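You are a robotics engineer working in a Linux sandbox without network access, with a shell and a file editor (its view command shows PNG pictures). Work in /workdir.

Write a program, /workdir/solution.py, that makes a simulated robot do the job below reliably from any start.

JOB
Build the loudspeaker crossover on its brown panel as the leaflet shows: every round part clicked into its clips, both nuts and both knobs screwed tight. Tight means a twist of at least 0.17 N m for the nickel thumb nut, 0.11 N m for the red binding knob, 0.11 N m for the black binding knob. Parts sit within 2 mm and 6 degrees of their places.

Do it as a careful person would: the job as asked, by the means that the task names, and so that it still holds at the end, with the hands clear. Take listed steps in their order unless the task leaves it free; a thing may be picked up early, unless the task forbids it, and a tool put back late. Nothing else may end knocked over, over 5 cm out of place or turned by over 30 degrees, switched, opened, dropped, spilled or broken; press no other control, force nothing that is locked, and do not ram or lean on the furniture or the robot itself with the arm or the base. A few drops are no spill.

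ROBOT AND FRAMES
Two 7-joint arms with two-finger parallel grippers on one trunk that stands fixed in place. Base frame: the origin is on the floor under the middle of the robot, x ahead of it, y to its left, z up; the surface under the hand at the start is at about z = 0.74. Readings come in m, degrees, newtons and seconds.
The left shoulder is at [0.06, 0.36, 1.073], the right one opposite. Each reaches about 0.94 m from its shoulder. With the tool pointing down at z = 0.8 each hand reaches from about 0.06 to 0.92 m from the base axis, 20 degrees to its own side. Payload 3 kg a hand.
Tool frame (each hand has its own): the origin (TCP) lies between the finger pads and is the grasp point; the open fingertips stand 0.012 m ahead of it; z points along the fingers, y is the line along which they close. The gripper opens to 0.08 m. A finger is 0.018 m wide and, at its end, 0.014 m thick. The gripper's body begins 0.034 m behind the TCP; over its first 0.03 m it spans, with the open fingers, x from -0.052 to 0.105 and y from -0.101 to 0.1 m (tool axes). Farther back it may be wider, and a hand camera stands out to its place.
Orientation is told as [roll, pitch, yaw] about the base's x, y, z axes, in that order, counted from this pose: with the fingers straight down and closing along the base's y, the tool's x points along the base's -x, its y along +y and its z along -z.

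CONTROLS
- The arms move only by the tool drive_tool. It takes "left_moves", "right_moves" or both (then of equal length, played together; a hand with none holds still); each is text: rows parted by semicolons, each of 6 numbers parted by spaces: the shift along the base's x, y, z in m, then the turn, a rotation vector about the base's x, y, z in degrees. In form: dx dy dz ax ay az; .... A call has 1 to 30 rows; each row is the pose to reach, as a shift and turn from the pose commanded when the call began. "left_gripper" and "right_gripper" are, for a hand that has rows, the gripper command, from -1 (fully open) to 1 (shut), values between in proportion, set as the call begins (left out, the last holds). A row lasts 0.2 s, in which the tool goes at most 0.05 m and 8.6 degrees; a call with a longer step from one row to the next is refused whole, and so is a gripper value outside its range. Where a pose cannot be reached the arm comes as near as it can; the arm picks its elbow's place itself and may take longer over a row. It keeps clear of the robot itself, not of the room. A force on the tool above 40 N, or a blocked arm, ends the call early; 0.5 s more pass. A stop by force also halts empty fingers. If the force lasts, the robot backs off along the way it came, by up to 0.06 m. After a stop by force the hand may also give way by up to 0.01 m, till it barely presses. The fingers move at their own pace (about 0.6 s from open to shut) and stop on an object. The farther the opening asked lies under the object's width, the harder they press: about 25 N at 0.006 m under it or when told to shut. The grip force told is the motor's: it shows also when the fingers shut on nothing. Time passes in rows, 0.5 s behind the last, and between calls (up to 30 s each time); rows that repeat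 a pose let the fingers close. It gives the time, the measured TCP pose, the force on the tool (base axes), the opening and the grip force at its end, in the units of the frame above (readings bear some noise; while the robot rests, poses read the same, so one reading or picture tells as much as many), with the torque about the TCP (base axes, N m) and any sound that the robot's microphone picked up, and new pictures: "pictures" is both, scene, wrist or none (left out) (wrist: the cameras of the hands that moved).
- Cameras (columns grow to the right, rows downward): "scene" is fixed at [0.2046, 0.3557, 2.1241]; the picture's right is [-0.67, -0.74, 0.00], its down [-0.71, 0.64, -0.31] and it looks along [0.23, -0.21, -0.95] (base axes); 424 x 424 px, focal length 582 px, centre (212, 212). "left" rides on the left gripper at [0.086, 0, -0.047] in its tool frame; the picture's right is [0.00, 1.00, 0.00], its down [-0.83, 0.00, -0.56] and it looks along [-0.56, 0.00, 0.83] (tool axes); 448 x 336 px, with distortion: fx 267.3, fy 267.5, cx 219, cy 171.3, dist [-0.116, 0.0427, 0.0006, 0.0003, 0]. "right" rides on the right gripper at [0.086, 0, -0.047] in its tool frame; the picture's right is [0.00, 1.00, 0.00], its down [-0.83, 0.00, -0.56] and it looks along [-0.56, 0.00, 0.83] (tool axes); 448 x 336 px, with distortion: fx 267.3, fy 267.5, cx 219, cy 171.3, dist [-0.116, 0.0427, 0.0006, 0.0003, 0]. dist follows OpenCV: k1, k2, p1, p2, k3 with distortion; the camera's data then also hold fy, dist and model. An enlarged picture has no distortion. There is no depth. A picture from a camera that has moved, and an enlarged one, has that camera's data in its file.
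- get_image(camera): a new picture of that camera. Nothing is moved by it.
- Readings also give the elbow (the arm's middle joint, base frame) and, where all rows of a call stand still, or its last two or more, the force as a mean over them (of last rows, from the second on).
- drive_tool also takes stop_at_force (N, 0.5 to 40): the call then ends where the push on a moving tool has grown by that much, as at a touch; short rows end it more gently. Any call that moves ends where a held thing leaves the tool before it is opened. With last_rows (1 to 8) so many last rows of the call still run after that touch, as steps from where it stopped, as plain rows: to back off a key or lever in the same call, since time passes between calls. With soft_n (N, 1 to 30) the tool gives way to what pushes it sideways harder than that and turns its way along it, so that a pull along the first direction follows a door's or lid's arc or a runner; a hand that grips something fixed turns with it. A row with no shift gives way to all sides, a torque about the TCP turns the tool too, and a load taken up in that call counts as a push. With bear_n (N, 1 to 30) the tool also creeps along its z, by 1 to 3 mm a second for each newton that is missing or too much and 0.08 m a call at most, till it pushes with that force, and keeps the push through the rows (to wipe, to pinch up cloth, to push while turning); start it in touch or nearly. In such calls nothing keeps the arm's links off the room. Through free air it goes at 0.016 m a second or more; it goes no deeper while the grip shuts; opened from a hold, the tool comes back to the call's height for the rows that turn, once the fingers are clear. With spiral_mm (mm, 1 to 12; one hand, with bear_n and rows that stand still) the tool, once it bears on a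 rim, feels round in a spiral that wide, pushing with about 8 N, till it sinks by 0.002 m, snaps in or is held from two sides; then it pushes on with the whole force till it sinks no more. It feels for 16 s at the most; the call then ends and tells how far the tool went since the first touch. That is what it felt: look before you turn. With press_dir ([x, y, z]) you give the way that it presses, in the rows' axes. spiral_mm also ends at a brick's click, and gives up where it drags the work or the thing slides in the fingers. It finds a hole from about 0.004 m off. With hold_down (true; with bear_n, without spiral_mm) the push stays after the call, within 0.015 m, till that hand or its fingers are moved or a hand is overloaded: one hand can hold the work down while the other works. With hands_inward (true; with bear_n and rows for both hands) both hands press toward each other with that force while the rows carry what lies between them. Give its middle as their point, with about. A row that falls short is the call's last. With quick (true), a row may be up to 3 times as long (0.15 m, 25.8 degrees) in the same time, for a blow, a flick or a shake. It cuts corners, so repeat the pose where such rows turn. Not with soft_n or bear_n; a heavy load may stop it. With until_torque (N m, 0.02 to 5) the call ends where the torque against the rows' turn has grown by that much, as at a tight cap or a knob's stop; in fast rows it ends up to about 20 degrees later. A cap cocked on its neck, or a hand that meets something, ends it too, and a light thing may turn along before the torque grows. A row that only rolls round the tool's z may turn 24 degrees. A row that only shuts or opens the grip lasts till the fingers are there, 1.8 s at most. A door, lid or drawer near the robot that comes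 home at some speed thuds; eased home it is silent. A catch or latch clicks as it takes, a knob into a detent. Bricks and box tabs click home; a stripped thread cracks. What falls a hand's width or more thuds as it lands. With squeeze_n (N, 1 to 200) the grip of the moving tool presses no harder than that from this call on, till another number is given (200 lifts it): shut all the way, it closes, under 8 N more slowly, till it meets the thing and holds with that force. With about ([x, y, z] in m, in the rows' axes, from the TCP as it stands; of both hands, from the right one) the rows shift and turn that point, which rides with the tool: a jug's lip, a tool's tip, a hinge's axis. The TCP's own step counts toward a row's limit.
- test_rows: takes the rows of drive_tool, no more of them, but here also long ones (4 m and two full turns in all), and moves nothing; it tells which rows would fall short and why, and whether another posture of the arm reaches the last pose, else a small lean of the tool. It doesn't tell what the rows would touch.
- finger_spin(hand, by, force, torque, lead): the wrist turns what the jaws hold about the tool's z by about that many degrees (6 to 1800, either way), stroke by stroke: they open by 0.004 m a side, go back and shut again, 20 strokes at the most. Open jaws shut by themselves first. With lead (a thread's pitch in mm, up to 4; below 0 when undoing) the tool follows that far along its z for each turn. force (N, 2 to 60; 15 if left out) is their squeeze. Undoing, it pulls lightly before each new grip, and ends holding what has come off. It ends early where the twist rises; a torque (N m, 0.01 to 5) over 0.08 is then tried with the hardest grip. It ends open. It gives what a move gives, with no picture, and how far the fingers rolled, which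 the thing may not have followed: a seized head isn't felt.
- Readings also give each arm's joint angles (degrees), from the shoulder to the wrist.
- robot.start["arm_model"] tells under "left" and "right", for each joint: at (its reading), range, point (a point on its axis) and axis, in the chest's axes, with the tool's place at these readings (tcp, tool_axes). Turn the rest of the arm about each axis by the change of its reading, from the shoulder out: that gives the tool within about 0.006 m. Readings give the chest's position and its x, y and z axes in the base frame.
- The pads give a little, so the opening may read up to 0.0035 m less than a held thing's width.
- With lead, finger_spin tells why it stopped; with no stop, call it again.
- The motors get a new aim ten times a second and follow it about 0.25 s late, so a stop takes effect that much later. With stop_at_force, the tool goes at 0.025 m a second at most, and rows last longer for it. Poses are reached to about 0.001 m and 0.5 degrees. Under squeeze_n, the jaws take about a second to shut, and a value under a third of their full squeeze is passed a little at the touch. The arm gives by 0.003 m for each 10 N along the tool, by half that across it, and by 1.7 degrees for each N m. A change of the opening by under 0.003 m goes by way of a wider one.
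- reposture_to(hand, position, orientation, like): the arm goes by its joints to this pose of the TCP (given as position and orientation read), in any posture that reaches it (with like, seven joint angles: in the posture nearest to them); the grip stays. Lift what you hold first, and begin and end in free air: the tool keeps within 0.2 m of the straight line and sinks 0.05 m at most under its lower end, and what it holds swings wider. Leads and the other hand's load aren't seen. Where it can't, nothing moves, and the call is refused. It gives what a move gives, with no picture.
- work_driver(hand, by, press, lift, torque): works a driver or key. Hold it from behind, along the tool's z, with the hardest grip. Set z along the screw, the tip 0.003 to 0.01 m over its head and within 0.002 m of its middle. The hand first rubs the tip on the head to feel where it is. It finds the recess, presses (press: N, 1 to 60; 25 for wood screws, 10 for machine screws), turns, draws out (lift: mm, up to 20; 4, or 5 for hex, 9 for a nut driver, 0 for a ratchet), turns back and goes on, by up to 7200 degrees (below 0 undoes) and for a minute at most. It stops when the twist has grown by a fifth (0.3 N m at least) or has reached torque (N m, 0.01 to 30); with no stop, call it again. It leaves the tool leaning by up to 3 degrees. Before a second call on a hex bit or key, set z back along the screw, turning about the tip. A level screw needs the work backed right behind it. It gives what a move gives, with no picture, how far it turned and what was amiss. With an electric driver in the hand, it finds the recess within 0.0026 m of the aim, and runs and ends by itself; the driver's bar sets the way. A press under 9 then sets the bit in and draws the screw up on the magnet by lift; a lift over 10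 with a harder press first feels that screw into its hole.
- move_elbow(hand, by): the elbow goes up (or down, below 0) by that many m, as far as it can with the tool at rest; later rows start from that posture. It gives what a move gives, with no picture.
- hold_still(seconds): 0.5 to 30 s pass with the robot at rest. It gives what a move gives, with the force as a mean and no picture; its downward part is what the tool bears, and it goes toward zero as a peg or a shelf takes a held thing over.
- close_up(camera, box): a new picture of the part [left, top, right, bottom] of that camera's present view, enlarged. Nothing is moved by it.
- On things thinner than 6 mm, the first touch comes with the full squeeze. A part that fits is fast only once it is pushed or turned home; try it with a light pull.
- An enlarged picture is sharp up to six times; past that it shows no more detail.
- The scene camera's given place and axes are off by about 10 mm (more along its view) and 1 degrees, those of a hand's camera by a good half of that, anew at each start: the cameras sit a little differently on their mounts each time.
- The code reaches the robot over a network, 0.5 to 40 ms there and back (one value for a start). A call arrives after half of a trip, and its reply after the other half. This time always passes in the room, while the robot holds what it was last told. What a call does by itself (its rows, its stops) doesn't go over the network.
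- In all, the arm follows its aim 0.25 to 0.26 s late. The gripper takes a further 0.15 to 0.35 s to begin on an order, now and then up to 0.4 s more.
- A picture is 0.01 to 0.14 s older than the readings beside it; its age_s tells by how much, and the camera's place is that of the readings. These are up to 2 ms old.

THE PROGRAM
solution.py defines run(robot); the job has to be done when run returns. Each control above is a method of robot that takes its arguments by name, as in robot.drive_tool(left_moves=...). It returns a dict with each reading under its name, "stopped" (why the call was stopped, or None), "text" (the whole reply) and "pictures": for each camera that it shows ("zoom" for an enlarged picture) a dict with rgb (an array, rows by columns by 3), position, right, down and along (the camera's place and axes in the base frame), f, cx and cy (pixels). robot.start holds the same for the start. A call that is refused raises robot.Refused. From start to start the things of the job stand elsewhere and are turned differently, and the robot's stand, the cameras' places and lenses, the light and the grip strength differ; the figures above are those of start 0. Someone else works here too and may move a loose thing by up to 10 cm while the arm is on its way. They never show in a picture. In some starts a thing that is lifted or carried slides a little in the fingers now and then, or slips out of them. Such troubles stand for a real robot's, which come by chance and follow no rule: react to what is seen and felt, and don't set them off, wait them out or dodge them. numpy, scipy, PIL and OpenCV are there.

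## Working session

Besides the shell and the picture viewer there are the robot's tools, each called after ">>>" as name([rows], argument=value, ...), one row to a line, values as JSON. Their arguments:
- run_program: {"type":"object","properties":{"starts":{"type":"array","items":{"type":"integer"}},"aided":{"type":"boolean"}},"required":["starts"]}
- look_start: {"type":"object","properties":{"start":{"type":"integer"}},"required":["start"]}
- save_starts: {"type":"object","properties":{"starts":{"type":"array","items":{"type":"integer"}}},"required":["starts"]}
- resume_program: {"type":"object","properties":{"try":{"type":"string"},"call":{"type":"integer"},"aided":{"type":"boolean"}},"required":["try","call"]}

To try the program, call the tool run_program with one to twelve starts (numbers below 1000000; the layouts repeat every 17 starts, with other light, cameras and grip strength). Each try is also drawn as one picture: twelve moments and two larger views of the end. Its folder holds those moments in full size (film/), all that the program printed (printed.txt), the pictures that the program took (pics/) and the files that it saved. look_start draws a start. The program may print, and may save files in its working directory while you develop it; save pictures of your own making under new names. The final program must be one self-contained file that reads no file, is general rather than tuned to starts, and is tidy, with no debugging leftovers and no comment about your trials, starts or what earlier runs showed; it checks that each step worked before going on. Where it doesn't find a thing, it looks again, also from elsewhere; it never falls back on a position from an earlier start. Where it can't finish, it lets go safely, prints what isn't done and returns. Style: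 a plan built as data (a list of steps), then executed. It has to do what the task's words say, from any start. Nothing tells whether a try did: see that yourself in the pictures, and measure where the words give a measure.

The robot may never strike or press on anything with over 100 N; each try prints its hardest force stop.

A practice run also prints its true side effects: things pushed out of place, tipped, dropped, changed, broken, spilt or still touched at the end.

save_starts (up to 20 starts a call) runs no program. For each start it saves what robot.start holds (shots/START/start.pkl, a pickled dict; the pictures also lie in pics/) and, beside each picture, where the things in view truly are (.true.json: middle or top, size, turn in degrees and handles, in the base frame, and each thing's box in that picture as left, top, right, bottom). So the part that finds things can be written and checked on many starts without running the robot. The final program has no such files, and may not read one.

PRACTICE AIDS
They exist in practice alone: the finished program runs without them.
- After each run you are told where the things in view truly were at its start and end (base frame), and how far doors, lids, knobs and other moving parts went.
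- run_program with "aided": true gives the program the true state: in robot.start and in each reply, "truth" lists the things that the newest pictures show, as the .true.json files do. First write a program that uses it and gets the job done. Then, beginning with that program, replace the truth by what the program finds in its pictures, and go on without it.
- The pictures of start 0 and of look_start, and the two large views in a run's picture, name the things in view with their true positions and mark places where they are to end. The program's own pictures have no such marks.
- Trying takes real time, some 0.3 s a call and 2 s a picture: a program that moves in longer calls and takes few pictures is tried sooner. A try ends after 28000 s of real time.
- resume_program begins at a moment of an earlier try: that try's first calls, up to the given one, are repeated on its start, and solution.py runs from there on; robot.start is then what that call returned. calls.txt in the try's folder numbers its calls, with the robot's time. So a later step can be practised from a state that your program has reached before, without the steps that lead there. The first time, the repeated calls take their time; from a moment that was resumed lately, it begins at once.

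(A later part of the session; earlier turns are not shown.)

```bash
cd /workdir && cat dev/util.py dev/x4.py dev/sheet.py dev/x2.py dev/x3.py
```

```text
import pickle
np.set_printoptions(suppress=True,linewidth=200,precision=4)
OUT={}
def st(a,tag=''):
    r=a.reply
    extra=[l for l in r['text'].split('\n') if not l.startswith(('left','right','chest','time_s'))]
    print(tag,'t',r['time_s'],base_to_panel(a.panel,a.place).round(1),r[a.side+'_orientation'],'f',a.force,'tq',a.torque[2],'w',a.width,r[a.side+'_finger_force'],(r['stopped'] or '')[:60],[e[:90] for e in extra if 'stopped in' not in e])
def settle(a,p,ax=None,tol=.0004,n=5):
    for i in range(n):
        a.move(p,ax if i<2 else None)
        if np.linalg.norm((a.place-p)[:2])<tol: break
def pick(a,c,yaw,z,opening):
    ax=attitude(0,0,yaw)
    a.move([c[0],c[1],.85],ax,opening=opening); settle(a,np.array([c[0],c[1],z+.025]),ax)
    a.move([c[0],c[1],z],stop_at_force=8); st(a,'down')
    a.shift([0,0,0],opening=0,rest=5); st(a,'grip')
    a.shift([0,0,.09]); st(a,'lift')
class Spy:
    def __init__(s,robot): s.r=robot; s.start=robot.start; s.Refused=robot.Refused; s.log=[]; s.tag=None; s.truth={}; s.note(robot.start)
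    def note(s,r):
        for t in r.get('truth') or []: s.truth[(t['name'],tuple(np.round(t['centre'],2)))]=t
    def __getattr__(s,n):
        def f(**k):
            r=getattr(s.r,n)(**k); s.note(r)
            if n in('get_image','close_up'):
                p=dict(list(r['pictures'].values())[0]); p['rgb']=cv2.imencode('.png',p['rgb'])[1]; s.log.append((s.tag,k['camera'],p))
            elif r.get('stopped'): print('STOP',s.tag,r['stopped'])
            return r
        return f
import time
def run(robot):
    t0=time.time()
    robot=Spy(robot); robot.tag='start'
    L,R=Arm(robot,'left'),Arm(robot,'right')
    park=lambda a: a.move([.33,a.outward*.5,1.02],attitude(),brisk=True)
    park(R); L.move([.42,.08,1.05],attitude(),brisk=True,rest=1); robot.tag='find'
    s,rough,sc=spot_panel(L.picture())
    cal={}; done=set()
    for a in (L,R):
        robot.tag='cal'; calibrate(a,rough); cal[a.side]=(a.panel,a.mount); P=a.panel
        for i,(dx,dy) in enumerate([(-.22,.11),(-.22,.33),(.04,.33),(.04,.11)]):
            robot.tag='survey%d'%i
            a.move([P[0]+dx,P[1]+a.outward*dy,.96],attitude(),brisk=True,rest=1); a.picture(); a.tiles()
        for k,t in sorted(robot.truth.items(),key=lambda kt:math.atan2(kt[0][1][0]-P[0],a.outward*(kt[0][1][1]-P[1])))[::-1]:
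            c=np.array(t['centre'])
            if k in done or 'panel' in k[0] or (a is L and c[1]<max(0.0,P[1]-.05)) or c[1]>.6: continue
            done.add(k); robot.tag=('part',k)
            rod=t['size'][0]>t['size'][1]+.01
            ax=attitude(0,-10 if c[0]>.7 else 0,(t['yaw']+90)%180-90 if rod and c[0]<P[0]+.1 else 0)
            for h in (.11,.06):
                a.move(c-h*ax[:,2],ax,brisk=True,rest=1); a.zoom_on(c,.045)
            a.shift([0,0,.04])
        park(a)
    pickle.dump(dict(log=robot.log,truth=robot.truth,cal=cal),open('data.pkl','wb'))
    print('real',time.time()-t0)
import cv2, numpy as np
def sheet(items,path,cols=4,size=(448,336)):
    ims=[]
    for name,rgb in items:
        h,w=rgb.shape[:2]; s=min(size[0]/w,size[1]/h)
        im=np.zeros((size[1],size[0],3),np.uint8); r=cv2.resize(np.ascontiguousarray(rgb[:,:,::-1]),(int(w*s),int(h*s)),interpolation=cv2.INTER_AREA if s<1 else cv2.INTER_CUBIC); im[:r.shape[0],:r.shape[1]]=r
        cv2.putText(im,str(name),(3,13),0,.45,(0,0,0),3); cv2.putText(im,str(name),(3,13),0,.45,(0,255,255),1); ims.append(im)
    while len(ims)%cols: ims.append(np.zeros_like(ims[0]))
    cv2.imwrite(path,np.vstack([np.hstack(ims[i:i+cols]) for i in range(0,len(ims),cols)]))

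import pickle
np.set_printoptions(suppress=True,linewidth=200,precision=4)
OUT={}
def st(a,tag=''):
    r=a.reply
    extra=[l for l in r['text'].split('\n') if not l.startswith(('left','right','chest','time_s'))]
    print(tag,'t',r['time_s'],base_to_panel(a.panel,a.place).round(1),r[a.side+'_orientation'],'f',a.force,'tq',a.torque[2],'w',a.width,r[a.side+'_finger_force'],r['stopped'],extra)
def settle(a,p,ax=None,tol=.0004,n=5):
    for i in range(n):
        a.move(p,ax if i<2 else None)
        if np.linalg.norm((a.place-p)[:2])<tol: break
def pick(a,c,yaw,z,opening):
    ax=attitude(0,0,yaw)
    a.move([c[0],c[1],.85],ax,opening=opening); settle(a,np.array([c[0],c[1],z+.025]),ax)
    a.move([c[0],c[1],z],stop_at_force=8); st(a,'down')
    a.shift([0,0,0],opening=0,rest=5); st(a,'grip')
    a.shift([0,0,.09]); st(a,'lift')
def run(robot):
    L,R=Arm(robot,'left'),Arm(robot,'right')
    truth=robot.start['truth']
    def T(n,k=0): return [t for t in truth if n in t['name']][k]
    R.move([0.45,-0.35,1.05],attitude())
    rough=np.array([.61,.14,.754,0])
    calibrate(L,rough)
    off=L.panel[:3]-rough[:3]
    for name,(a,b),d in (('fuse',(-64,-86),.014),('iron',(-62,86),.024)):
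        t=T(name); c=np.array(t['centre'])+off
        z=c[2]-d/2+.0135
        pick(L,c,(t['yaw']+90)%180-90,z,d+.02)
        ax=attitude(0,0,-90); p=panel_to_base(L.panel,[a,b,70]); L.move(p+[0,0,.03],ax); p=panel_to_base(L.panel,[a,b,50]); settle(L,p,ax); st(L,'over')
        OUT[name+'1']=L.picture(); OUT[name+'2']=L.zoom([110,170,330,335])
        L.shift([0,0,-.04],stop_at_force=3,pace=.002); st(L,'touch')
        for i in range(14):
            L.shift([0,0,-.0015],rest=1); st(L,'push')
            if L.force[2]>30: break
        OUT[name+'3']=L.zoom([110,170,330,335])
        L.shift([0,0,.005]); st(L,'ease')
        L.shift([0,0,0],opening=d+.007,rest=4); st(L,'open')
        L.shift([0,0,.06]); OUT[name+'4']=L.picture()
        L.shift([0,0,.03])
    L.move([.45,.5,1.05],attitude())
    calibrate(R,rough); off=R.panel[:3]-rough[:3]
    for name,h,grip in (('red post',.008,.0135),('red bind',.018,.019)):
        t=T(name); c=np.array(t['centre'])+off
        pick(R,c,0,c[2]-h/2+grip,.04)
        p=panel_to_base(R.panel,[56,-60,90]); R.move(p); p=panel_to_base(R.panel,[56,-60,30+grip*1000]); settle(R,p,attitude()); st(R,'over')
        OUT[name+'1']=R.picture(); OUT[name+'2']=R.zoom([140,215,300,335])
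        R.shift([0,0,-.03],stop_at_force=3,pace=.002); st(R,'touch')
        R.shift([0,0,-.001],rest=1); st(R,'push')
        if 'bind' in name:
            for i in range(5):
                R.read(robot.finger_spin(hand='right',by=720,force=15,torque=.14,lead=.8)); st(R,'spin')
                OUT[name+'s%d'%i]=R.zoom([140,215,300,335])
                if R.reply['stopped']: break
        R.shift([0,0,0],opening=.032,rest=4); st(R,'open')
        R.shift([0,0,.06]); OUT[name+'4']=R.zoom_on(panel_to_base(R.panel,[56,-60,10]),.03)
        R.shift([0,0,.03])
    pickle.dump({k:v.__dict__ for k,v in OUT.items()},open('views.pkl','wb'))
def run(robot):
    R=Arm(robot,'right'); R.panel=np.array([.6087,.1384,.7537,-.0045]); R.mount=np.array([-4.03,-1.33,-16.86,4.95,-3.64,-10.74])/1000
    def tr():
        r=robot.close_up(camera='right',box=[180,230,260,290])
        return [(t['centre'],t['yaw'],t['tilt']) for t in r['truth'] if t['name'].startswith(('red bind','crossover'))]
    def s(tag): print(tag,R.reply['time_s'],base_to_panel(R.panel,R.place).round(1),R.reply['right_orientation'],R.force,R.torque[2],R.width,R.reply['right_finger_force'],bool(R.reply['stopped']),tr(),[l for l in R.reply['text'].split('\n') if 'heard' in l])
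    s('start')
    R.drive([[0]*6],opening=.027); s('open')
    z=28.
    for k in range(14):
        R.shift([0,0,0],(0,0,0)) if k==0 else None
        n=math.ceil((150-R.reply['right_orientation'][2])/24); a=150-R.reply['right_orientation'][2]
        R.drive([[0,0,0,0,0,a*(i+1)/n] for i in range(n)])
        settle(R,panel_to_base(R.panel,[56,-60,z]),attitude(0,0,150),n=2)
        R.drive([[0]*6],opening=0); s('shut')
        R.drive([[0,0,-.0008*a/360,0,0,-a] for a in range(20,221,20)],until_torque=.1); s('turn'); z-=.8*220/360
        if R.reply['stopped']: break
        R.drive([[0]*6],opening=.027)
    for k in range(20):
        R.drive([[0,0,0,0,0,-3]]*2); s('step')
    R.drive([[0]*6],opening=.027); s('open'); R.shift([0,0,.05])
```

>>> run_program(starts=[3,4,5,6,7,8,9], aided=true)

```text
start 3: the program ran to its end; ended at 108 s after 212 calls; force stops 0; side effects: none; picture: runs/010_start3/film.png
truly, at the start (base frame, m): large air coil middle [0.766, 0.025, 0.753], turned -54.0 degrees; clamp disc middle [0.657, -0.063, 0.762], turned -90.0 degrees; small air coil middle [0.777, 0.113, 0.75], turned -155.0 degrees; clamp disc middle [0.657, -0.151, 0.762], turned -90.0 degrees; red post collar middle [0.422, 0.008, 0.744], turned 136.0 degrees; black post collar middle [0.766, 0.195, 0.744], turned 122.0 degrees; green power resistor middle [0.482, 0.198, 0.747], turned -59.0 degrees; blue film capacitor middle [0.601, 0.516, 0.748], turned -24.0 degrees; white speaker fuse middle [0.488, 0.38, 0.747], turned 18.0 degrees; yellow film capacitor middle [0.743, 0.502, 0.753], turned -106.0 degrees; red tweeter capacitor middle [0.813, 0.461, 0.75], turned 122.0 degrees; green power resistor middle [0.54, 0.429, 0.759],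 turned -145.0 degrees; iron-cored coil middle [0.745, 0.317, 0.764], turned -48.0 degrees; nickel thumb nut middle [0.546, -0.087, 0.759], turned 171.0 degrees; nickel thumb nut middle [0.795, -0.126, 0.747], turned 147.0 degrees; red binding knob middle [0.529, -0.218, 0.749], turned -125.0 degrees
truly, at the end (base frame, m): large air coil middle [0.766, 0.025, 0.753], turned -54.0 degrees; clamp disc middle [0.657, -0.063, 0.762], turned -90.0 degrees; small air coil middle [0.777, 0.113, 0.75], turned -155.0 degrees; clamp disc middle [0.657, -0.151, 0.762], turned -90.0 degrees; red post collar middle [0.422, 0.008, 0.744], turned 136.0 degrees; black post collar middle [0.766, 0.195, 0.744], turned 122.0 degrees; green power resistor middle [0.482, 0.198, 0.747], turned -59.0 degrees; blue film capacitor middle [0.601, 0.516, 0.748], turned -24.0 degrees; white speaker fuse middle [0.488, 0.38, 0.747], turned 18.0 degrees; yellow film capacitor middle [0.743, 0.502, 0.753], turned -106.0 degrees; red tweeter capacitor middle [0.813, 0.461, 0.75], turned 122.0 degrees; green power resistor middle [0.54, 0.429, 0.759], turned -145.0 degrees; iron-cored coil middle [0.745, 0.317, 0.764], turned -48.0 degrees; nickel thumb nut middle [0.546, -0.087, 0.759], turned 171.0 degrees; nickel thumb nut middle [0.795, -0.126, 0.747], turned 147.0 degrees; red binding knob middle [0.529, -0.218, 0.749], turned -125.0 degrees
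left 245 [610.9 140.  754.5   1.5  -3.7  -1.8   2.6  -9.7  -4.8   8.7] 2313 0.91
right 269 [608.5 139.3 753.7  -0.8  -4.4  -1.5 -16.9   4.1  -3.2 -10.9] 2363 0.92
real 173.11183953285217

start 4: the program ran to its end; ended at 104 s after 207 calls; force stops 0; side effects: none; picture: runs/010_start4/film.png
truly, at the start (base frame, m): large air coil middle [0.712, -0.104, 0.765], turned 29.0 degrees; clamp disc middle [0.607, -0.113, 0.762], turned -90.0 degrees; small air coil middle [0.518, -0.102, 0.762], turned 125.0 degrees; clamp disc middle [0.607, -0.201, 0.762], turned -90.0 degrees; red post collar middle [0.412, -0.121, 0.744], turned -155.0 degrees; black post collar middle [0.42, 0.09, 0.744], turned 4.0 degrees; green power resistor middle [0.754, 0.299, 0.747], turned -108.0 degrees; blue film capacitor middle [0.566, 0.451, 0.748], turned 149.0 degrees; white speaker fuse middle [0.408, 0.209, 0.747], turned -64.0 degrees; yellow film capacitor middle [0.686, 0.042, 0.753], turned 179.0 degrees; red tweeter capacitor middle [0.697, 0.25, 0.762], turned 36.0 degrees; green power resistor middle [0.431, 0.139, 0.747], turned -18.0 degrees; iron-cored coil middle [0.719, 0.165, 0.752], turned 51.0 degrees; nickel thumb nut middle [0.71, 0.086, 0.747], turned -68.0 degrees; nickel thumb nut middle [0.704, -0.015, 0.747], turned 114.0 degrees; red binding knob middle [0.473, -0.265, 0.749], turned 33.0 degrees
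truly, at the end (base frame, m): large air coil middle [0.712, -0.104, 0.765], turned 29.0 degrees; clamp disc middle [0.607, -0.113, 0.762], turned -90.0 degrees; small air coil middle [0.518, -0.102, 0.762], turned 125.0 degrees; clamp disc middle [0.607, -0.201, 0.762], turned -90.0 degrees; red post collar middle [0.412, -0.121, 0.744], turned -155.0 degrees; black post collar middle [0.42, 0.09, 0.744], turned 4.0 degrees; green power resistor middle [0.754, 0.299, 0.747], turned -108.0 degrees; blue film capacitor middle [0.566, 0.451, 0.748], turned 149.0 degrees; white speaker fuse middle [0.408, 0.209, 0.747], turned -64.0 degrees; yellow film capacitor middle [0.686, 0.042, 0.753], turned 179.0 degrees; red tweeter capacitor middle [0.697, 0.25, 0.762], turned 36.0 degrees; green power resistor middle [0.431, 0.139, 0.747], turned -18.0 degrees; iron-cored coil middle [0.719, 0.165, 0.752], turned 51.0 degrees; nickel thumb nut middle [0.71, 0.086, 0.747], turned -68.0 degrees; nickel thumb nut middle [0.756, 0.02, 0.747], turned 110.0 degrees; red binding knob middle [0.473, -0.265, 0.749], turned 33.0 degrees
left 243 [560.6  88.8 754.2   2.7  -2.9  -0.9   5.6  -0.5   4.4  -0.7] 2368 0.83
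right 250 [558.5  90.  753.7  -0.    1.8   1.1   3.3  -0.9   3.2   2.3] 2258 0.86
real 174.61706256866455

start 5: the program ran to its end; ended at 110 s after 212 calls; force stops 0; side effects: none; picture: runs/010_start5/film.png
truly, at the start (base frame, m): large air coil middle [0.455, -0.05, 0.753], turned 163.0 degrees; clamp disc middle [0.657, -0.163, 0.762], turned -90.0 degrees; small air coil middle [0.785, -0.21, 0.756], turned 142.0 degrees; clamp disc middle [0.657, -0.251, 0.762], turned -90.0 degrees; red post collar middle [0.78, -0.088, 0.744], turned 4.0 degrees; black post collar middle [0.42, -0.142, 0.744], turned 174.0 degrees; green power resistor middle [0.737, 0.271, 0.759], turned -41.0 degrees; blue film capacitor middle [0.634, 0.338, 0.76], turned -138.0 degrees; white speaker fuse middle [0.499, 0.363, 0.747], turned 172.0 degrees; yellow film capacitor middle [0.733, 0.056, 0.753], turned 104.0 degrees; red tweeter capacitor middle [0.767, 0.152, 0.75], turned -128.0 degrees; green power resistor middle [0.793, -0.007, 0.747], turned 71.0 degrees; iron-cored coil middle [0.705, 0.42, 0.752], turned 143.0 degrees; nickel thumb nut middle [0.672, -0.314, 0.747], turned 77.0 degrees; nickel thumb nut middle [0.578, -0.24, 0.759], turned -95.0 degrees; red binding knob middle [0.538, -0.299, 0.749], turned -84.0 degrees
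truly, at the end (base frame, m): large air coil middle [0.455, -0.05, 0.753], turned 163.0 degrees; clamp disc middle [0.657, -0.163, 0.762], turned -90.0 degrees; small air coil middle [0.785, -0.21, 0.756], turned 142.0 degrees; clamp disc middle [0.657, -0.251, 0.762], turned -90.0 degrees; red post collar middle [0.78, -0.088, 0.744], turned 4.0 degrees; black post collar middle [0.42, -0.142, 0.744], turned 174.0 degrees; green power resistor middle [0.737, 0.271, 0.759], turned -41.0 degrees; blue film capacitor middle [0.634, 0.338, 0.76], turned -138.0 degrees; white speaker fuse middle [0.499, 0.363, 0.747], turned 172.0 degrees; yellow film capacitor middle [0.733, 0.056, 0.753], turned 104.0 degrees; red tweeter capacitor middle [0.767, 0.152, 0.75], turned -128.0 degrees; green power resistor middle [0.793, -0.007, 0.747], turned 71.0 degrees; iron-cored coil middle [0.705, 0.42, 0.752], turned 143.0 degrees; nickel thumb nut middle [0.672, -0.314, 0.747], turned 77.0 degrees; nickel thumb nut middle [0.578, -0.24, 0.759], turned -95.0 degrees; red binding knob middle [0.538, -0.299, 0.749], turned -84.0 degrees
left 270 [608.9  39.4 754.7   0.2  -1.    4.7  -2.   -3.3   7.1  -0.4] 2376 0.95
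right 277 [610.3  40.7 753.1   0.7   1.6  -1.5   3.2  -1.8  -1.5   0.3] 2296 0.95
real 173.45401287078857

start 6: the program ran to its end; ended at 106 s after 207 calls; force stops 0; side effects: none; picture: runs/010_start6/film.png
truly, at the start (base frame, m): large air coil middle [0.543, -0.209, 0.763], turned 90.0 degrees; clamp disc middle [0.654, -0.075, 0.762], turned -91.0 degrees; small air coil middle [0.742, -0.017, 0.757], turned -148.0 degrees; clamp disc middle [0.652, -0.163, 0.762], turned -91.0 degrees; red post collar middle [0.789, 0.119, 0.744], turned -114.0 degrees; black post collar middle [0.602, -0.079, 0.756], turned 8.0 degrees; green power resistor middle [0.48, 0.377, 0.747], turned 44.0 degrees; blue film capacitor middle [0.739, 0.136, 0.748], turned 83.0 degrees; white speaker fuse middle [0.689, 0.495, 0.747], turned 176.0 degrees; yellow film capacitor middle [0.754, 0.225, 0.753], turned -78.0 degrees; red tweeter capacitor middle [0.48, 0.428, 0.75], turned -137.0 degrees; green power resistor middle [0.796, 0.371, 0.747], turned -53.0 degrees; iron-cored coil middle [0.79, 0.508, 0.752], turned 12.0 degrees; nickel thumb nut middle [0.464, -0.102, 0.747], turned 38.0 degrees; nickel thumb nut middle [0.811, -0.19, 0.747], turned 91.0 degrees; red binding knob middle [0.481, 0.119, 0.749], turned 60.0 degrees
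truly, at the end (base frame, m): large air coil middle [0.543, -0.209, 0.763], turned 90.0 degrees; clamp disc middle [0.654, -0.075, 0.762], turned -91.0 degrees; small air coil middle [0.742, -0.017, 0.757], turned -148.0 degrees; clamp disc middle [0.652, -0.163, 0.762], turned -91.0 degrees; red post collar middle [0.789, 0.119, 0.744], turned -114.0 degrees; black post collar middle [0.602, -0.079, 0.756], turned 8.0 degrees; blue film capacitor middle [0.739, 0.136, 0.748], turned 83.0 degrees; white speaker fuse middle [0.689, 0.495, 0.747], turned 176.0 degrees; yellow film capacitor middle [0.754, 0.225, 0.753], turned -78.0 degrees; green power resistor middle [0.796, 0.371, 0.747], turned -53.0 degrees; iron-cored coil middle [0.79, 0.508, 0.752], turned 12.0 degrees; nickel thumb nut middle [0.464, -0.102, 0.747], turned 38.0 degrees; nickel thumb nut middle [0.811, -0.19, 0.747], turned 91.0 degrees; black binding knob middle [0.512, -0.031, 0.749], turned -97.0 degrees; grey capacitor carrier middle [0.643, 0.382, 0.754], turned -90.0 degrees; black hardware carrier middle [0.645, 0.615, 0.749], turned -90.0 degrees
left 268 [609.6 139.2 754.5   0.6   3.7   2.7  -7.9  -1.9   3.5  -9.9] 2232 0.94
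right 263 [610.6 140.8 754.   -2.3  -4.9  -8.1 -14.7  -7.4  -4.6   4.9] 2205 0.86
real 172.1879482269287

start 7: the program ran to its end; ended at 106 s after 207 calls; force stops 0; side effects: none; picture: runs/010_start7/film.png
truly, at the start (base frame, m): large air coil middle [0.754, -0.008, 0.753], turned 133.0 degrees; clamp disc middle [0.65, -0.209, 0.762], turned -91.0 degrees; small air coil middle [0.805, -0.314, 0.75], turned -151.0 degrees; clamp disc middle [0.648, -0.297, 0.762], turned -91.0 degrees; red post collar middle [0.799, -0.166, 0.744], turned -135.0 degrees; black post collar middle [0.792, -0.1, 0.744], turned -48.0 degrees; green power resistor middle [0.512, 0.266, 0.747], turned -126.0 degrees; blue film capacitor middle [0.489, 0.046, 0.748], turned -149.0 degrees; white speaker fuse middle [0.622, 0.326, 0.754], turned 106.0 degrees; yellow film capacitor middle [0.489, 0.344, 0.753], turned -42.0 degrees; red tweeter capacitor middle [0.796, 0.127, 0.75], turned 117.0 degrees; green power resistor middle [0.724, -0.107, 0.747], turned 115.0 degrees; iron-cored coil middle [0.726, 0.361, 0.752], turned -131.0 degrees; nickel thumb nut middle [0.699, -0.37, 0.747], turned 163.0 degrees; nickel thumb nut middle [0.603, -0.227, 0.759], turned -72.0 degrees; red binding knob middle [0.481, -0.323, 0.749], turned 24.0 degrees
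truly, at the end (base frame, m): large air coil middle [0.754, -0.008, 0.753], turned 133.0 degrees; clamp disc middle [0.65, -0.209, 0.762], turned -91.0 degrees; small air coil middle [0.805, -0.314, 0.75], turned -151.0 degrees; clamp disc middle [0.648, -0.297, 0.762], turned -91.0 degrees; red post collar middle [0.799, -0.166, 0.744], turned -135.0 degrees; black post collar middle [0.792, -0.1, 0.744], turned -48.0 degrees; blue film capacitor middle [0.489, 0.046, 0.748], turned -149.0 degrees; white speaker fuse middle [0.622, 0.326, 0.754], turned 106.0 degrees; yellow film capacitor middle [0.489, 0.344, 0.753], turned -42.0 degrees; red tweeter capacitor middle [0.796, 0.127, 0.75], turned 117.0 degrees; green power resistor middle [0.724, -0.107, 0.747], turned 115.0 degrees; iron-cored coil middle [0.726, 0.361, 0.752], turned -131.0 degrees; nickel thumb nut middle [0.699, -0.37, 0.747], turned 163.0 degrees; nickel thumb nut middle [0.603, -0.227, 0.759], turned -72.0 degrees; red binding knob middle [0.481, -0.323, 0.749], turned 24.0 degrees; black binding knob middle [0.487, -0.206, 0.749], turned 175.0 degrees
left 220 [609.5 -11.1 753.9  -1.2   5.4   0.1   5.3   3.1   6.4  -3. ] 2367 0.75
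right 222 [609.6  -8.8 755.3  -1.8   0.7  -0.8   5.7  -6.9  -6.1  -5.4] 2299 0.7
real 170.21795511245728

start 8: the program ran to its end; ended at 107 s after 207 calls; force stops 0; side effects: none; picture: runs/010_start8/film.png
truly, at the start (base frame, m): large air coil middle [0.465, -0.151, 0.753], turned -177.0 degrees; clamp disc middle [0.654, -0.131, 0.762], turned -91.0 degrees; small air coil middle [0.711, -0.112, 0.762], turned 177.0 degrees; clamp disc middle [0.652, -0.219, 0.762], turned -91.0 degrees; red post collar middle [0.766, 0.066, 0.744], turned -45.0 degrees; black post collar middle [0.718, -0.177, 0.756], turned 30.0 degrees; green power resistor middle [0.827, 0.369, 0.747], turned -82.0 degrees; blue film capacitor middle [0.58, 0.381, 0.76], turned -85.0 degrees; white speaker fuse middle [0.679, 0.447, 0.747], turned 159.0 degrees; yellow film capacitor middle [0.456, 0.218, 0.753], turned 96.0 degrees; red tweeter capacitor middle [0.727, 0.205, 0.75], turned -115.0 degrees; green power resistor middle [0.501, 0.415, 0.747], turned 69.0 degrees; iron-cored coil middle [0.74, 0.128, 0.752], turned -133.0 degrees; nickel thumb nut middle [0.816, -0.189, 0.747], turned 118.0 degrees; nickel thumb nut middle [0.47, 0.078, 0.747], turned 172.0 degrees; red binding knob middle [0.798, -0.253, 0.749], turned 76.0 degrees
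truly, at the end (base frame, m): large air coil middle [0.465, -0.151, 0.753], turned -177.0 degrees; clamp disc middle [0.654, -0.131, 0.762], turned -91.0 degrees; small air coil middle [0.711, -0.112, 0.762], turned 177.0 degrees; clamp disc middle [0.652, -0.219, 0.762], turned -91.0 degrees; red post collar middle [0.766, 0.066, 0.744], turned -45.0 degrees; black post collar middle [0.718, -0.177, 0.756], turned 30.0 degrees; green power resistor middle [0.827, 0.369, 0.747], turned -82.0 degrees; blue film capacitor middle [0.58, 0.381, 0.76], turned -85.0 degrees; white speaker fuse middle [0.679, 0.447, 0.747], turned 159.0 degrees; red tweeter capacitor middle [0.727, 0.205, 0.75], turned -115.0 degrees; iron-cored coil middle [0.74, 0.128, 0.752], turned -133.0 degrees; nickel thumb nut middle [0.816, -0.189, 0.747], turned 118.0 degrees; red binding knob middle [0.798, -0.253, 0.749], turned 76.0 degrees; black binding knob middle [0.767, -0.012, 0.749], turned 71.0 degrees; black hardware carrier middle [0.645, 0.565, 0.749], turned -90.0 degrees; grey capacitor carrier middle [0.645, 0.335, 0.754], turned -90.0 degrees
left 252 [610.   90.6 754.6   0.2   2.7   2.5   8.4   3.2  13.8  -2.4] 2325 0.97
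right 260 [610.   89.  753.9   0.7   1.3  -4.2   1.9  -2.6  -5.2 -11.7] 2315 0.86
real 184.89027285575867

start 9: the program ran to its end; ended at 103 s after 207 calls; force stops 0; side effects: none; picture: runs/010_start9/film.png
truly, at the start (base frame, m): large air coil middle [0.725, -0.221, 0.762], turned -101.0 degrees; clamp disc middle [0.607, -0.263, 0.762], turned -90.0 degrees; small air coil middle [0.461, -0.406, 0.75], turned 136.0 degrees; clamp disc middle [0.607, -0.351, 0.762], turned -90.0 degrees; red post collar middle [0.728, -0.021, 0.744], turned -119.0 degrees; black post collar middle [0.716, -0.41, 0.744], turned 1.0 degrees; green power resistor middle [0.774, 0.26, 0.747], turned 125.0 degrees; blue film capacitor middle [0.414, -0.001, 0.748], turned 74.0 degrees; white speaker fuse middle [0.457, 0.167, 0.747], turned -78.0 degrees; yellow film capacitor middle [0.458, 0.266, 0.759], turned 169.0 degrees; red tweeter capacitor middle [0.608, 0.175, 0.762], turned 68.0 degrees; green power resistor middle [0.775, 0.113, 0.747], turned 90.0 degrees; iron-cored coil middle [0.616, 0.281, 0.752], turned -179.0 degrees; nickel thumb nut middle [0.427, -0.337, 0.747], turned -28.0 degrees; nickel thumb nut middle [0.692, -0.068, 0.747], turned 35.0 degrees; red binding knob middle [0.743, -0.325, 0.749], turned -22.0 degrees
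truly, at the end (base frame, m): large air coil middle [0.725, -0.221, 0.762], turned -101.0 degrees; clamp disc middle [0.607, -0.263, 0.762], turned -90.0 degrees; small air coil middle [0.461, -0.406, 0.75], turned 136.0 degrees; clamp disc middle [0.607, -0.351, 0.762], turned -90.0 degrees; red post collar middle [0.728, -0.021, 0.744], turned -119.0 degrees; black post collar middle [0.716, -0.41, 0.744], turned 1.0 degrees; green power resistor middle [0.774, 0.26, 0.747], turned 125.0 degrees; blue film capacitor middle [0.414, -0.001, 0.748], turned 74.0 degrees; white speaker fuse middle [0.457, 0.167, 0.747], turned -78.0 degrees; yellow film capacitor middle [0.458, 0.266, 0.759], turned 169.0 degrees; red tweeter capacitor middle [0.608, 0.175, 0.762], turned 68.0 degrees; green power resistor middle [0.775, 0.113, 0.747], turned 90.0 degrees; iron-cored coil middle [0.616, 0.281, 0.752], turned -179.0 degrees; nickel thumb nut middle [0.427, -0.337, 0.747], turned -28.0 degrees; nickel thumb nut middle [0.692, -0.068, 0.747], turned 35.0 degrees; red binding knob middle [0.743, -0.325, 0.749], turned -22.0 degrees
left 261 [559.4 -59.7 754.2   0.2  -3.3  -6.2  -6.2 -15.3   1.2   6.3] 2300 0.88
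right 272 [559.9 -61.2 753.6  -1.9  -0.7  -2.    4.1  -8.8   6.  -11.2] 2248 0.84
real 168.4196593761444
```

>>> run_program(starts=[10,11,12,13,14,15,16], aided=true)

```text
start 10: the program ran to its end; ended at 105 s after 207 calls; force stops 0; side effects: none; picture: runs/011_start10/film.png
truly, at the start (base frame, m): large air coil middle [0.725, -0.25, 0.762], turned 110.0 degrees; clamp disc middle [0.607, -0.213, 0.762], turned -90.0 degrees; small air coil middle [0.692, -0.137, 0.75], turned 37.0 degrees; clamp disc middle [0.607, -0.301, 0.762], turned -90.0 degrees; red post collar middle [0.435, -0.131, 0.744], turned 152.0 degrees; black post collar middle [0.568, -0.363, 0.744], turned 166.0 degrees; green power resistor middle [0.75, 0.305, 0.747], turned -160.0 degrees; blue film capacitor middle [0.736, -0.039, 0.748], turned -34.0 degrees; white speaker fuse middle [0.534, 0.232, 0.759], turned -156.0 degrees; yellow film capacitor middle [0.418, 0.21, 0.753], turned -165.0 degrees; red tweeter capacitor middle [0.412, 0.362, 0.75], turned 45.0 degrees; green power resistor middle [0.694, 0.189, 0.759], turned -55.0 degrees; iron-cored coil middle [0.725, 0.108, 0.752], turned -88.0 degrees; nickel thumb nut middle [0.414, -0.004, 0.747], turned -79.0 degrees; nickel thumb nut middle [0.504, -0.356, 0.747], turned -91.0 degrees; red binding knob middle [0.418, -0.267, 0.749], turned -14.0 degrees
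truly, at the end (base frame, m): large air coil middle [0.725, -0.25, 0.762], turned 110.0 degrees; clamp disc middle [0.607, -0.213, 0.762], turned -90.0 degrees; small air coil middle [0.692, -0.137, 0.75], turned 37.0 degrees; clamp disc middle [0.607, -0.301, 0.762], turned -90.0 degrees; red post collar middle [0.435, -0.131, 0.744], turned 152.0 degrees; black post collar middle [0.568, -0.363, 0.744], turned 166.0 degrees; green power resistor middle [0.75, 0.305, 0.747], turned -160.0 degrees; blue film capacitor middle [0.736, -0.039, 0.748], turned -34.0 degrees; white speaker fuse middle [0.534, 0.232, 0.759], turned -156.0 degrees; yellow film capacitor middle [0.418, 0.21, 0.753], turned -165.0 degrees; red tweeter capacitor middle [0.412, 0.362, 0.75], turned 45.0 degrees; green power resistor middle [0.694, 0.189, 0.759], turned -55.0 degrees; iron-cored coil middle [0.725, 0.108, 0.752], turned -88.0 degrees; nickel thumb nut middle [0.414, -0.004, 0.747], turned -79.0 degrees; nickel thumb nut middle [0.504, -0.356, 0.747], turned -91.0 degrees; red binding knob middle [0.418, -0.267, 0.749], turned -14.0 degrees
left 280 [560.5  -9.2 753.8  -0.4   1.3   3.7  -8.9  -2.9  -4.9 -11.4] 2368 0.94
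right 284 [559.7 -11.3 754.5  -0.7  -0.7   3.   -9.3   2.7   1.5  13.1] 2340 0.9
real 151.18927121162415

start 11: the program ran to its end; ended at 111 s after 207 calls; force stops 0; side effects: none; picture: runs/011_start11/film.png
truly, at the start (base frame, m): large air coil middle [0.805, -0.261, 0.753], turned -8.0 degrees; clamp disc middle [0.657, -0.113, 0.762], turned -90.0 degrees; small air coil middle [0.588, -0.094, 0.762], turned 3.0 degrees; clamp disc middle [0.657, -0.201, 0.762], turned -90.0 degrees; red post collar middle [0.47, -0.133, 0.744], turned 168.0 degrees; black post collar middle [0.456, 0.091, 0.744], turned -12.0 degrees; green power resistor middle [0.533, 0.449, 0.747], turned 66.0 degrees; blue film capacitor middle [0.682, 0.458, 0.748], turned 112.0 degrees; white speaker fuse middle [0.498, 0.199, 0.747], turned 103.0 degrees; yellow film capacitor middle [0.749, -0.029, 0.753], turned -34.0 degrees; red tweeter capacitor middle [0.742, 0.209, 0.75], turned -111.0 degrees; green power resistor middle [0.624, 0.412, 0.759], turned 158.0 degrees; iron-cored coil middle [0.735, 0.327, 0.764], turned 28.0 degrees; nickel thumb nut middle [0.649, -0.263, 0.747], turned -95.0 degrees; nickel thumb nut middle [0.642, -0.073, 0.759], turned 90.0 degrees; red binding knob middle [0.822, -0.144, 0.749], turned 161.0 degrees
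truly, at the end (base frame, m): large air coil middle [0.805, -0.261, 0.753], turned -8.0 degrees; clamp disc middle [0.657, -0.113, 0.762], turned -90.0 degrees; small air coil middle [0.588, -0.094, 0.762], turned 3.0 degrees; clamp disc middle [0.657, -0.201, 0.762], turned -90.0 degrees; red post collar middle [0.47, -0.133, 0.744], turned 168.0 degrees; black post collar middle [0.456, 0.091, 0.744], turned -12.0 degrees; green power resistor middle [0.533, 0.449, 0.747], turned 66.0 degrees; blue film capacitor middle [0.682, 0.458, 0.748], turned 112.0 degrees; white speaker fuse middle [0.498, 0.199, 0.747], turned 103.0 degrees; yellow film capacitor middle [0.749, -0.029, 0.753], turned -34.0 degrees; red tweeter capacitor middle [0.742, 0.209, 0.75], turned -111.0 degrees; green power resistor middle [0.624, 0.412, 0.759], turned 158.0 degrees; iron-cored coil middle [0.735, 0.327, 0.764], turned 28.0 degrees; nickel thumb nut middle [0.649, -0.263, 0.747], turned -95.0 degrees; nickel thumb nut middle [0.642, -0.073, 0.759], turned 90.0 degrees; red binding knob middle [0.822, -0.144, 0.749], turned 161.0 degrees
left 272 [609.6  88.6 754.7   0.6  -0.4   4.5   1.7  -6.8   7.3  -2.6] 2365 0.97
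right 297 [610.3  90.8 753.7  -1.1   2.1   3.6 -11.7  12.7  10.5   6.8] 2370 0.92
real 160.4523470401764

start 12: the program ran to its end; ended at 109 s after 207 calls; force stops 0; side effects: none; picture: runs/011_start12/film.png
truly, at the start (base frame, m): large air coil middle [0.768, 0.053, 0.753], turned -73.0 degrees; clamp disc middle [0.657, -0.063, 0.762], turned -90.0 degrees; small air coil middle [0.772, -0.218, 0.75], turned -70.0 degrees; clamp disc middle [0.657, -0.151, 0.762], turned -90.0 degrees; red post collar middle [0.384, 0.013, 0.744], turned 4.0 degrees; black post collar middle [0.797, -0.099, 0.744], turned -21.0 degrees; green power resistor middle [0.477, 0.472, 0.747], turned -113.0 degrees; blue film capacitor middle [0.701, 0.304, 0.76], turned -137.0 degrees; white speaker fuse middle [0.828, 0.455, 0.747], turned 85.0 degrees; yellow film capacitor middle [0.801, 0.425, 0.753], turned 76.0 degrees; red tweeter capacitor middle [0.789, 0.285, 0.75], turned 0.0 degrees; green power resistor middle [0.458, 0.31, 0.747], turned 5.0 degrees; iron-cored coil middle [0.483, 0.373, 0.752], turned 140.0 degrees; nickel thumb nut middle [0.559, -0.202, 0.747], turned -174.0 degrees; nickel thumb nut middle [0.622, -0.227, 0.747], turned 16.0 degrees; red binding knob middle [0.471, -0.061, 0.749], turned 10.0 degrees
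truly, at the end (base frame, m): large air coil middle [0.768, 0.053, 0.753], turned -73.0 degrees; clamp disc middle [0.657, -0.063, 0.762], turned -90.0 degrees; small air coil middle [0.772, -0.218, 0.75], turned -70.0 degrees; clamp disc middle [0.657, -0.151, 0.762], turned -90.0 degrees; red post collar middle [0.384, 0.013, 0.744], turned 4.0 degrees; black post collar middle [0.797, -0.099, 0.744], turned -21.0 degrees; green power resistor middle [0.477, 0.472, 0.747], turned -113.0 degrees; blue film capacitor middle [0.701, 0.304, 0.76], turned -137.0 degrees; white speaker fuse middle [0.828, 0.455, 0.747], turned 85.0 degrees; yellow film capacitor middle [0.801, 0.425, 0.753], turned 76.0 degrees; red tweeter capacitor middle [0.789, 0.285, 0.75], turned 0.0 degrees; green power resistor middle [0.458, 0.31, 0.747], turned 5.0 degrees; iron-cored coil middle [0.483, 0.373, 0.752], turned 140.0 degrees; nickel thumb nut middle [0.559, -0.202, 0.747], turned -174.0 degrees; nickel thumb nut middle [0.622, -0.227, 0.747], turned 16.0 degrees; red binding knob middle [0.471, -0.061, 0.749], turned 10.0 degrees
left 258 [611.1 140.4 753.6  -0.5   1.7   1.5   2.8  -7.3   8.2   6.6] 2330 0.86
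right 273 [609.1 139.2 753.9   0.3   1.7  -2.1  -7.3   1.2   2.1  -8.5] 2150 0.83
real 162.07451629638672

start 13: the program ran to its end; ended at 104 s after 207 calls; force stops 0; side effects: none; picture: runs/011_start13/film.png
truly, at the start (base frame, m): large air coil middle [0.764, -0.041, 0.753], turned 150.0 degrees; clamp disc middle [0.657, -0.113, 0.762], turned -90.0 degrees; small air coil middle [0.803, -0.255, 0.75], turned -31.0 degrees; clamp disc middle [0.657, -0.201, 0.762], turned -90.0 degrees; red post collar middle [0.757, 0.025, 0.744], turned -85.0 degrees; black post collar middle [0.735, -0.107, 0.756], turned -33.0 degrees; green power resistor middle [0.738, 0.278, 0.759], turned 138.0 degrees; blue film capacitor middle [0.794, 0.194, 0.748], turned -176.0 degrees; white speaker fuse middle [0.762, 0.347, 0.759], turned 66.0 degrees; yellow film capacitor middle [0.521, 0.46, 0.753], turned 26.0 degrees; red tweeter capacitor middle [0.629, 0.453, 0.75], turned 95.0 degrees; green power resistor middle [0.725, 0.456, 0.747], turned -149.0 degrees; iron-cored coil middle [0.545, 0.371, 0.764], turned -4.0 degrees; nickel thumb nut middle [0.648, -0.267, 0.747], turned 82.0 degrees; nickel thumb nut middle [0.554, -0.218, 0.759], turned -113.0 degrees; red binding knob middle [0.709, -0.17, 0.761], turned 127.0 degrees
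truly, at the end (base frame, m): large air coil middle [0.764, -0.041, 0.753], turned 150.0 degrees; clamp disc middle [0.657, -0.113, 0.762], turned -90.0 degrees; small air coil middle [0.803, -0.255, 0.75], turned -31.0 degrees; clamp disc middle [0.657, -0.201, 0.762], turned -90.0 degrees; red post collar middle [0.757, 0.025, 0.744], turned -85.0 degrees; black post collar middle [0.735, -0.107, 0.756], turned -33.0 degrees; green power resistor middle [0.738, 0.278, 0.759], turned 138.0 degrees; blue film capacitor middle [0.794, 0.194, 0.748], turned -176.0 degrees; white speaker fuse middle [0.762, 0.347, 0.759], turned 66.0 degrees; yellow film capacitor middle [0.521, 0.46, 0.753], turned 26.0 degrees; red tweeter capacitor middle [0.629, 0.453, 0.75], turned 95.0 degrees; green power resistor middle [0.725, 0.456, 0.747], turned -149.0 degrees; iron-cored coil middle [0.545, 0.371, 0.764], turned -4.0 degrees; nickel thumb nut middle [0.648, -0.267, 0.747], turned 82.0 degrees; nickel thumb nut middle [0.554, -0.218, 0.759], turned -113.0 degrees; red binding knob middle [0.709, -0.17, 0.761], turned 127.0 degrees
left 244 [608.7  89.6 754.3   0.4  -3.   -3.5  12.4   8.5  -3.1   1.8] 2327 0.86
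right 260 [611.4  90.1 753.9  -0.7  -2.   -0.7   1.6   1.3  -1.7  -4.3] 2307 0.95
real 159.24813294410706

start 14: the program ran to its end; ended at 124 s after 232 calls; force stops 0; side effects: none; picture: runs/011_start14/film.png
truly, at the start (base frame, m): large air coil middle [0.457, 0.06, 0.753], turned -127.0 degrees; clamp disc middle [0.657, -0.113, 0.762], turned -90.0 degrees; small air coil middle [0.717, -0.107, 0.762], turned 99.0 degrees; clamp disc middle [0.657, -0.201, 0.762], turned -90.0 degrees; red post collar middle [0.779, -0.035, 0.744], turned -79.0 degrees; black post collar middle [0.757, 0.201, 0.744], turned -85.0 degrees; green power resistor middle [0.783, 0.391, 0.747], turned -109.0 degrees; blue film capacitor middle [0.577, 0.334, 0.76], turned -176.0 degrees; white speaker fuse middle [0.528, 0.36, 0.759], turned 77.0 degrees; yellow film capacitor middle [0.632, 0.464, 0.753], turned 1.0 degrees; red tweeter capacitor middle [0.452, 0.371, 0.75], turned 15.0 degrees; green power resistor middle [0.518, 0.46, 0.747], turned 14.0 degrees; iron-cored coil middle [0.691, 0.462, 0.752], turned 22.0 degrees; nickel thumb nut middle [0.797, -0.22, 0.747], turned -128.0 degrees; nickel thumb nut middle [0.537, -0.228, 0.759], turned -164.0 degrees; red binding knob middle [0.498, -0.117, 0.749], turned -4.0 degrees
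truly, at the end (base frame, m): large air coil middle [0.428, -0.02, 0.753], turned -112.0 degrees; clamp disc middle [0.657, -0.113, 0.762], turned -90.0 degrees; small air coil middle [0.717, -0.107, 0.762], turned 99.0 degrees; clamp disc middle [0.657, -0.201, 0.762], turned -90.0 degrees; red post collar middle [0.779, -0.035, 0.744], turned -79.0 degrees; black post collar middle [0.757, 0.201, 0.744], turned -85.0 degrees; green power resistor middle [0.783, 0.391, 0.747], turned -109.0 degrees; blue film capacitor middle [0.577, 0.334, 0.76], turned -176.0 degrees; white speaker fuse middle [0.528, 0.36, 0.759], turned 77.0 degrees; yellow film capacitor middle [0.632, 0.464, 0.753], turned 1.0 degrees; red tweeter capacitor middle [0.452, 0.371, 0.75], turned 15.0 degrees; green power resistor middle [0.518, 0.46, 0.747], turned 14.0 degrees; iron-cored coil middle [0.691, 0.462, 0.752], turned 22.0 degrees; nickel thumb nut middle [0.797, -0.22, 0.747], turned -128.0 degrees; nickel thumb nut middle [0.537, -0.228, 0.759], turned -164.0 degrees; red binding knob middle [0.498, -0.117, 0.749], turned -4.0 degrees
left 260 [609.9  91.3 754.1  -0.4  -7.   -0.9  -5.2  -0.   -6.7  -4.1] 2374 0.94
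right 273 [610.2  89.  753.3  -0.1   3.2   0.5   0.    2.9   1.2   0.5] 2310 0.93
real 177.09914350509644

start 15: the program ran to its end; ended at 104 s after 207 calls; force stops 1, the hardest at 40 N; side effects: none; picture: runs/011_start15/film.png
truly, at the start (base frame, m): large air coil middle [0.749, -0.278, 0.753], turned -167.0 degrees; clamp disc middle [0.607, -0.163, 0.762], turned -90.0 degrees; small air coil middle [0.518, -0.211, 0.762], turned -126.0 degrees; clamp disc middle [0.607, -0.251, 0.762], turned -90.0 degrees; red post collar middle [0.813, -0.218, 0.744], turned 15.0 degrees; black post collar middle [0.719, 0.074, 0.744], turned -152.0 degrees; green power resistor middle [0.734, 0.233, 0.747], turned -75.0 degrees; blue film capacitor middle [0.439, 0.35, 0.748], turned 178.0 degrees; white speaker fuse middle [0.407, 0.148, 0.747], turned -8.0 degrees; yellow film capacitor middle [0.563, 0.242, 0.769], turned -90.0 degrees; red tweeter capacitor middle [0.676, 0.203, 0.762], turned -114.0 degrees; green power resistor middle [0.546, 0.397, 0.747], turned 93.0 degrees; iron-cored coil middle [0.437, 0.249, 0.752], turned -86.0 degrees; nickel thumb nut middle [0.409, -0.197, 0.747], turned -35.0 degrees; nickel thumb nut middle [0.73, -0.118, 0.747], turned 160.0 degrees; red binding knob middle [0.519, -0.312, 0.749], turned -77.0 degrees
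truly, at the end (base frame, m): large air coil middle [0.749, -0.278, 0.753], turned -167.0 degrees; clamp disc middle [0.607, -0.163, 0.762], turned -90.0 degrees; small air coil middle [0.518, -0.211, 0.762], turned -126.0 degrees; clamp disc middle [0.607, -0.251, 0.762], turned -90.0 degrees; red post collar middle [0.813, -0.218, 0.744], turned 15.0 degrees; black post collar middle [0.719, 0.074, 0.744], turned -152.0 degrees; green power resistor middle [0.734, 0.233, 0.747], turned -75.0 degrees; blue film capacitor middle [0.439, 0.35, 0.748], turned 178.0 degrees; white speaker fuse middle [0.407, 0.148, 0.747], turned -8.0 degrees; yellow film capacitor middle [0.563, 0.242, 0.769], turned -90.0 degrees; red tweeter capacitor middle [0.676, 0.203, 0.762], turned -114.0 degrees; green power resistor middle [0.546, 0.397, 0.747], turned 93.0 degrees; iron-cored coil middle [0.437, 0.249, 0.752], turned -86.0 degrees; nickel thumb nut middle [0.409, -0.197, 0.747], turned -35.0 degrees; nickel thumb nut middle [0.73, -0.118, 0.747], turned 160.0 degrees; red binding knob middle [0.519, -0.312, 0.749], turned -77.0 degrees
left 241 [559.1  40.6 753.7  -2.6  -1.5 -10.6   4.4   3.8  -5.4  -0.9] 2299 0.89
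right 242 [561.8  39.4 754.6  -5.3   8.3   2.3   8.2  -1.7   0.6  -4. ] 2271 0.8
STOP ('part', ('red post collar', (np.float64(0.81), np.float64(-0.22), np.float64(0.74)))) stopped in row 2 (right hand): the force on the tool passed its limit at 40 N (the readings are from after the stop); the commanded pose is now the measured one
real 154.0245635509491

start 16: the program ran to its end; ended at 110 s after 207 calls; force stops 0; side effects: none; picture: runs/011_start16/film.png
truly, at the start (base frame, m): large air coil middle [0.775, -0.314, 0.753], turned -168.0 degrees; clamp disc middle [0.477, -0.223, 0.762], turned -90.0 degrees; small air coil middle [0.539, -0.327, 0.762], turned -104.0 degrees; clamp disc middle [0.477, -0.311, 0.762], turned -90.0 degrees; red post collar middle [0.336, -0.299, 0.749], turned 96.0 degrees; black post collar middle [0.736, -0.116, 0.744], turned -48.0 degrees; green power resistor middle [0.425, -0.007, 0.747], turned 30.0 degrees; blue film capacitor middle [0.782, 0.275, 0.748], turned 44.0 degrees; white speaker fuse middle [0.701, 0.095, 0.747], turned -81.0 degrees; yellow film capacitor middle [0.752, -0.015, 0.753], turned 94.0 degrees; red tweeter capacitor middle [0.594, 0.33, 0.762], turned 92.0 degrees; green power resistor middle [0.43, 0.219, 0.747], turned -111.0 degrees; iron-cored coil middle [0.677, 0.353, 0.752], turned 19.0 degrees; nickel thumb nut middle [0.374, -0.341, 0.759], turned -129.0 degrees; nickel thumb nut middle [0.423, -0.228, 0.759], turned 55.0 degrees; red binding knob middle [0.771, -0.255, 0.749], turned -17.0 degrees
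truly, at the end (base frame, m): large air coil middle [0.775, -0.314, 0.753], turned -168.0 degrees; clamp disc middle [0.477, -0.223, 0.762], turned -90.0 degrees; small air coil middle [0.539, -0.327, 0.762], turned -104.0 degrees; clamp disc middle [0.477, -0.311, 0.762], turned -90.0 degrees; red post collar middle [0.336, -0.299, 0.749], turned 96.0 degrees; black post collar middle [0.736, -0.116, 0.744], turned -48.0 degrees; green power resistor middle [0.425, -0.007, 0.747], turned 30.0 degrees; blue film capacitor middle [0.782, 0.275, 0.748], turned 44.0 degrees; white speaker fuse middle [0.701, 0.095, 0.747], turned -81.0 degrees; yellow film capacitor middle [0.752, -0.015, 0.753], turned 94.0 degrees; red tweeter capacitor middle [0.594, 0.33, 0.762], turned 92.0 degrees; green power resistor middle [0.43, 0.219, 0.747], turned -111.0 degrees; iron-cored coil middle [0.677, 0.353, 0.752], turned 19.0 degrees; nickel thumb nut middle [0.374, -0.341, 0.759], turned -129.0 degrees; nickel thumb nut middle [0.423, -0.228, 0.759], turned 55.0 degrees; red binding knob middle [0.771, -0.255, 0.749], turned -17.0 degrees
left 260 [559.1 -10.9 754.9   1.3  -0.5  -3.9  -1.3  -6.8   9.2   0.2] 2370 0.89
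right 237 [561.   -8.8 754.6   0.1  -3.2   0.4   4.3   3.1  -6.6  -4.8] 2087 0.93
real 154.15400767326355
```

```bash
cd /workdir; du -sh runs; df -h . | tail -1; ls runs/011_start15 runs/011_start15/film; grep -n -i "stop" runs/011_start15/calls.txt | head; tail -40 runs/011_start15/calls.txt | cut -c1-220
```

```text
1016M	runs
/dev/vda        252G  2.4G   79G   3% /
runs/011_start15:
calls.txt
data.pkl
film
film.png
pics
printed.txt
solution.py

runs/011_start15/film:
00_0s.png
01_13s.png
02_20s.png
03_32s.png
04_44s.png
05_49s.png
06_60s.png
07_67s.png
08_78s.png
09_89s.png
10_94s.png
11_104s.png
168 79.7 s close_up
169 80.6 s drive_tool
170 80.6 s close_up
171 81.4 s drive_tool
172 82.5 s drive_tool
173 82.5 s close_up
174 83.5 s drive_tool
175 83.5 s close_up
176 84.3 s drive_tool
177 85.4 s drive_tool
178 85.4 s close_up
179 86.3 s drive_tool
180 86.4 s close_up
181 87.1 s drive_tool
182 88.5 s drive_tool
183 88.5 s close_up
184 89.5 s drive_tool
185 89.5 s close_up
186 90.2 s drive_tool
187 91.4 s drive_tool
188 91.4 s close_up
189 92.3 s drive_tool
190 92.3 s close_up
191 93.1 s drive_tool
192 94.2 s drive_tool
193 94.2 s close_up
194 95.1 s drive_tool
195 95.1 s close_up
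196 96.0 s drive_tool
197 97.2 s drive_tool
198 97.2 s close_up
199 98.1 s drive_tool
200 98.1 s close_up
201 98.9 s drive_tool
202 100.0 s drive_tool
203 100.0 s close_up
204 100.9 s drive_tool
205 100.9 s close_up
206 101.6 s drive_tool
207 104.1 s drive_tool
```

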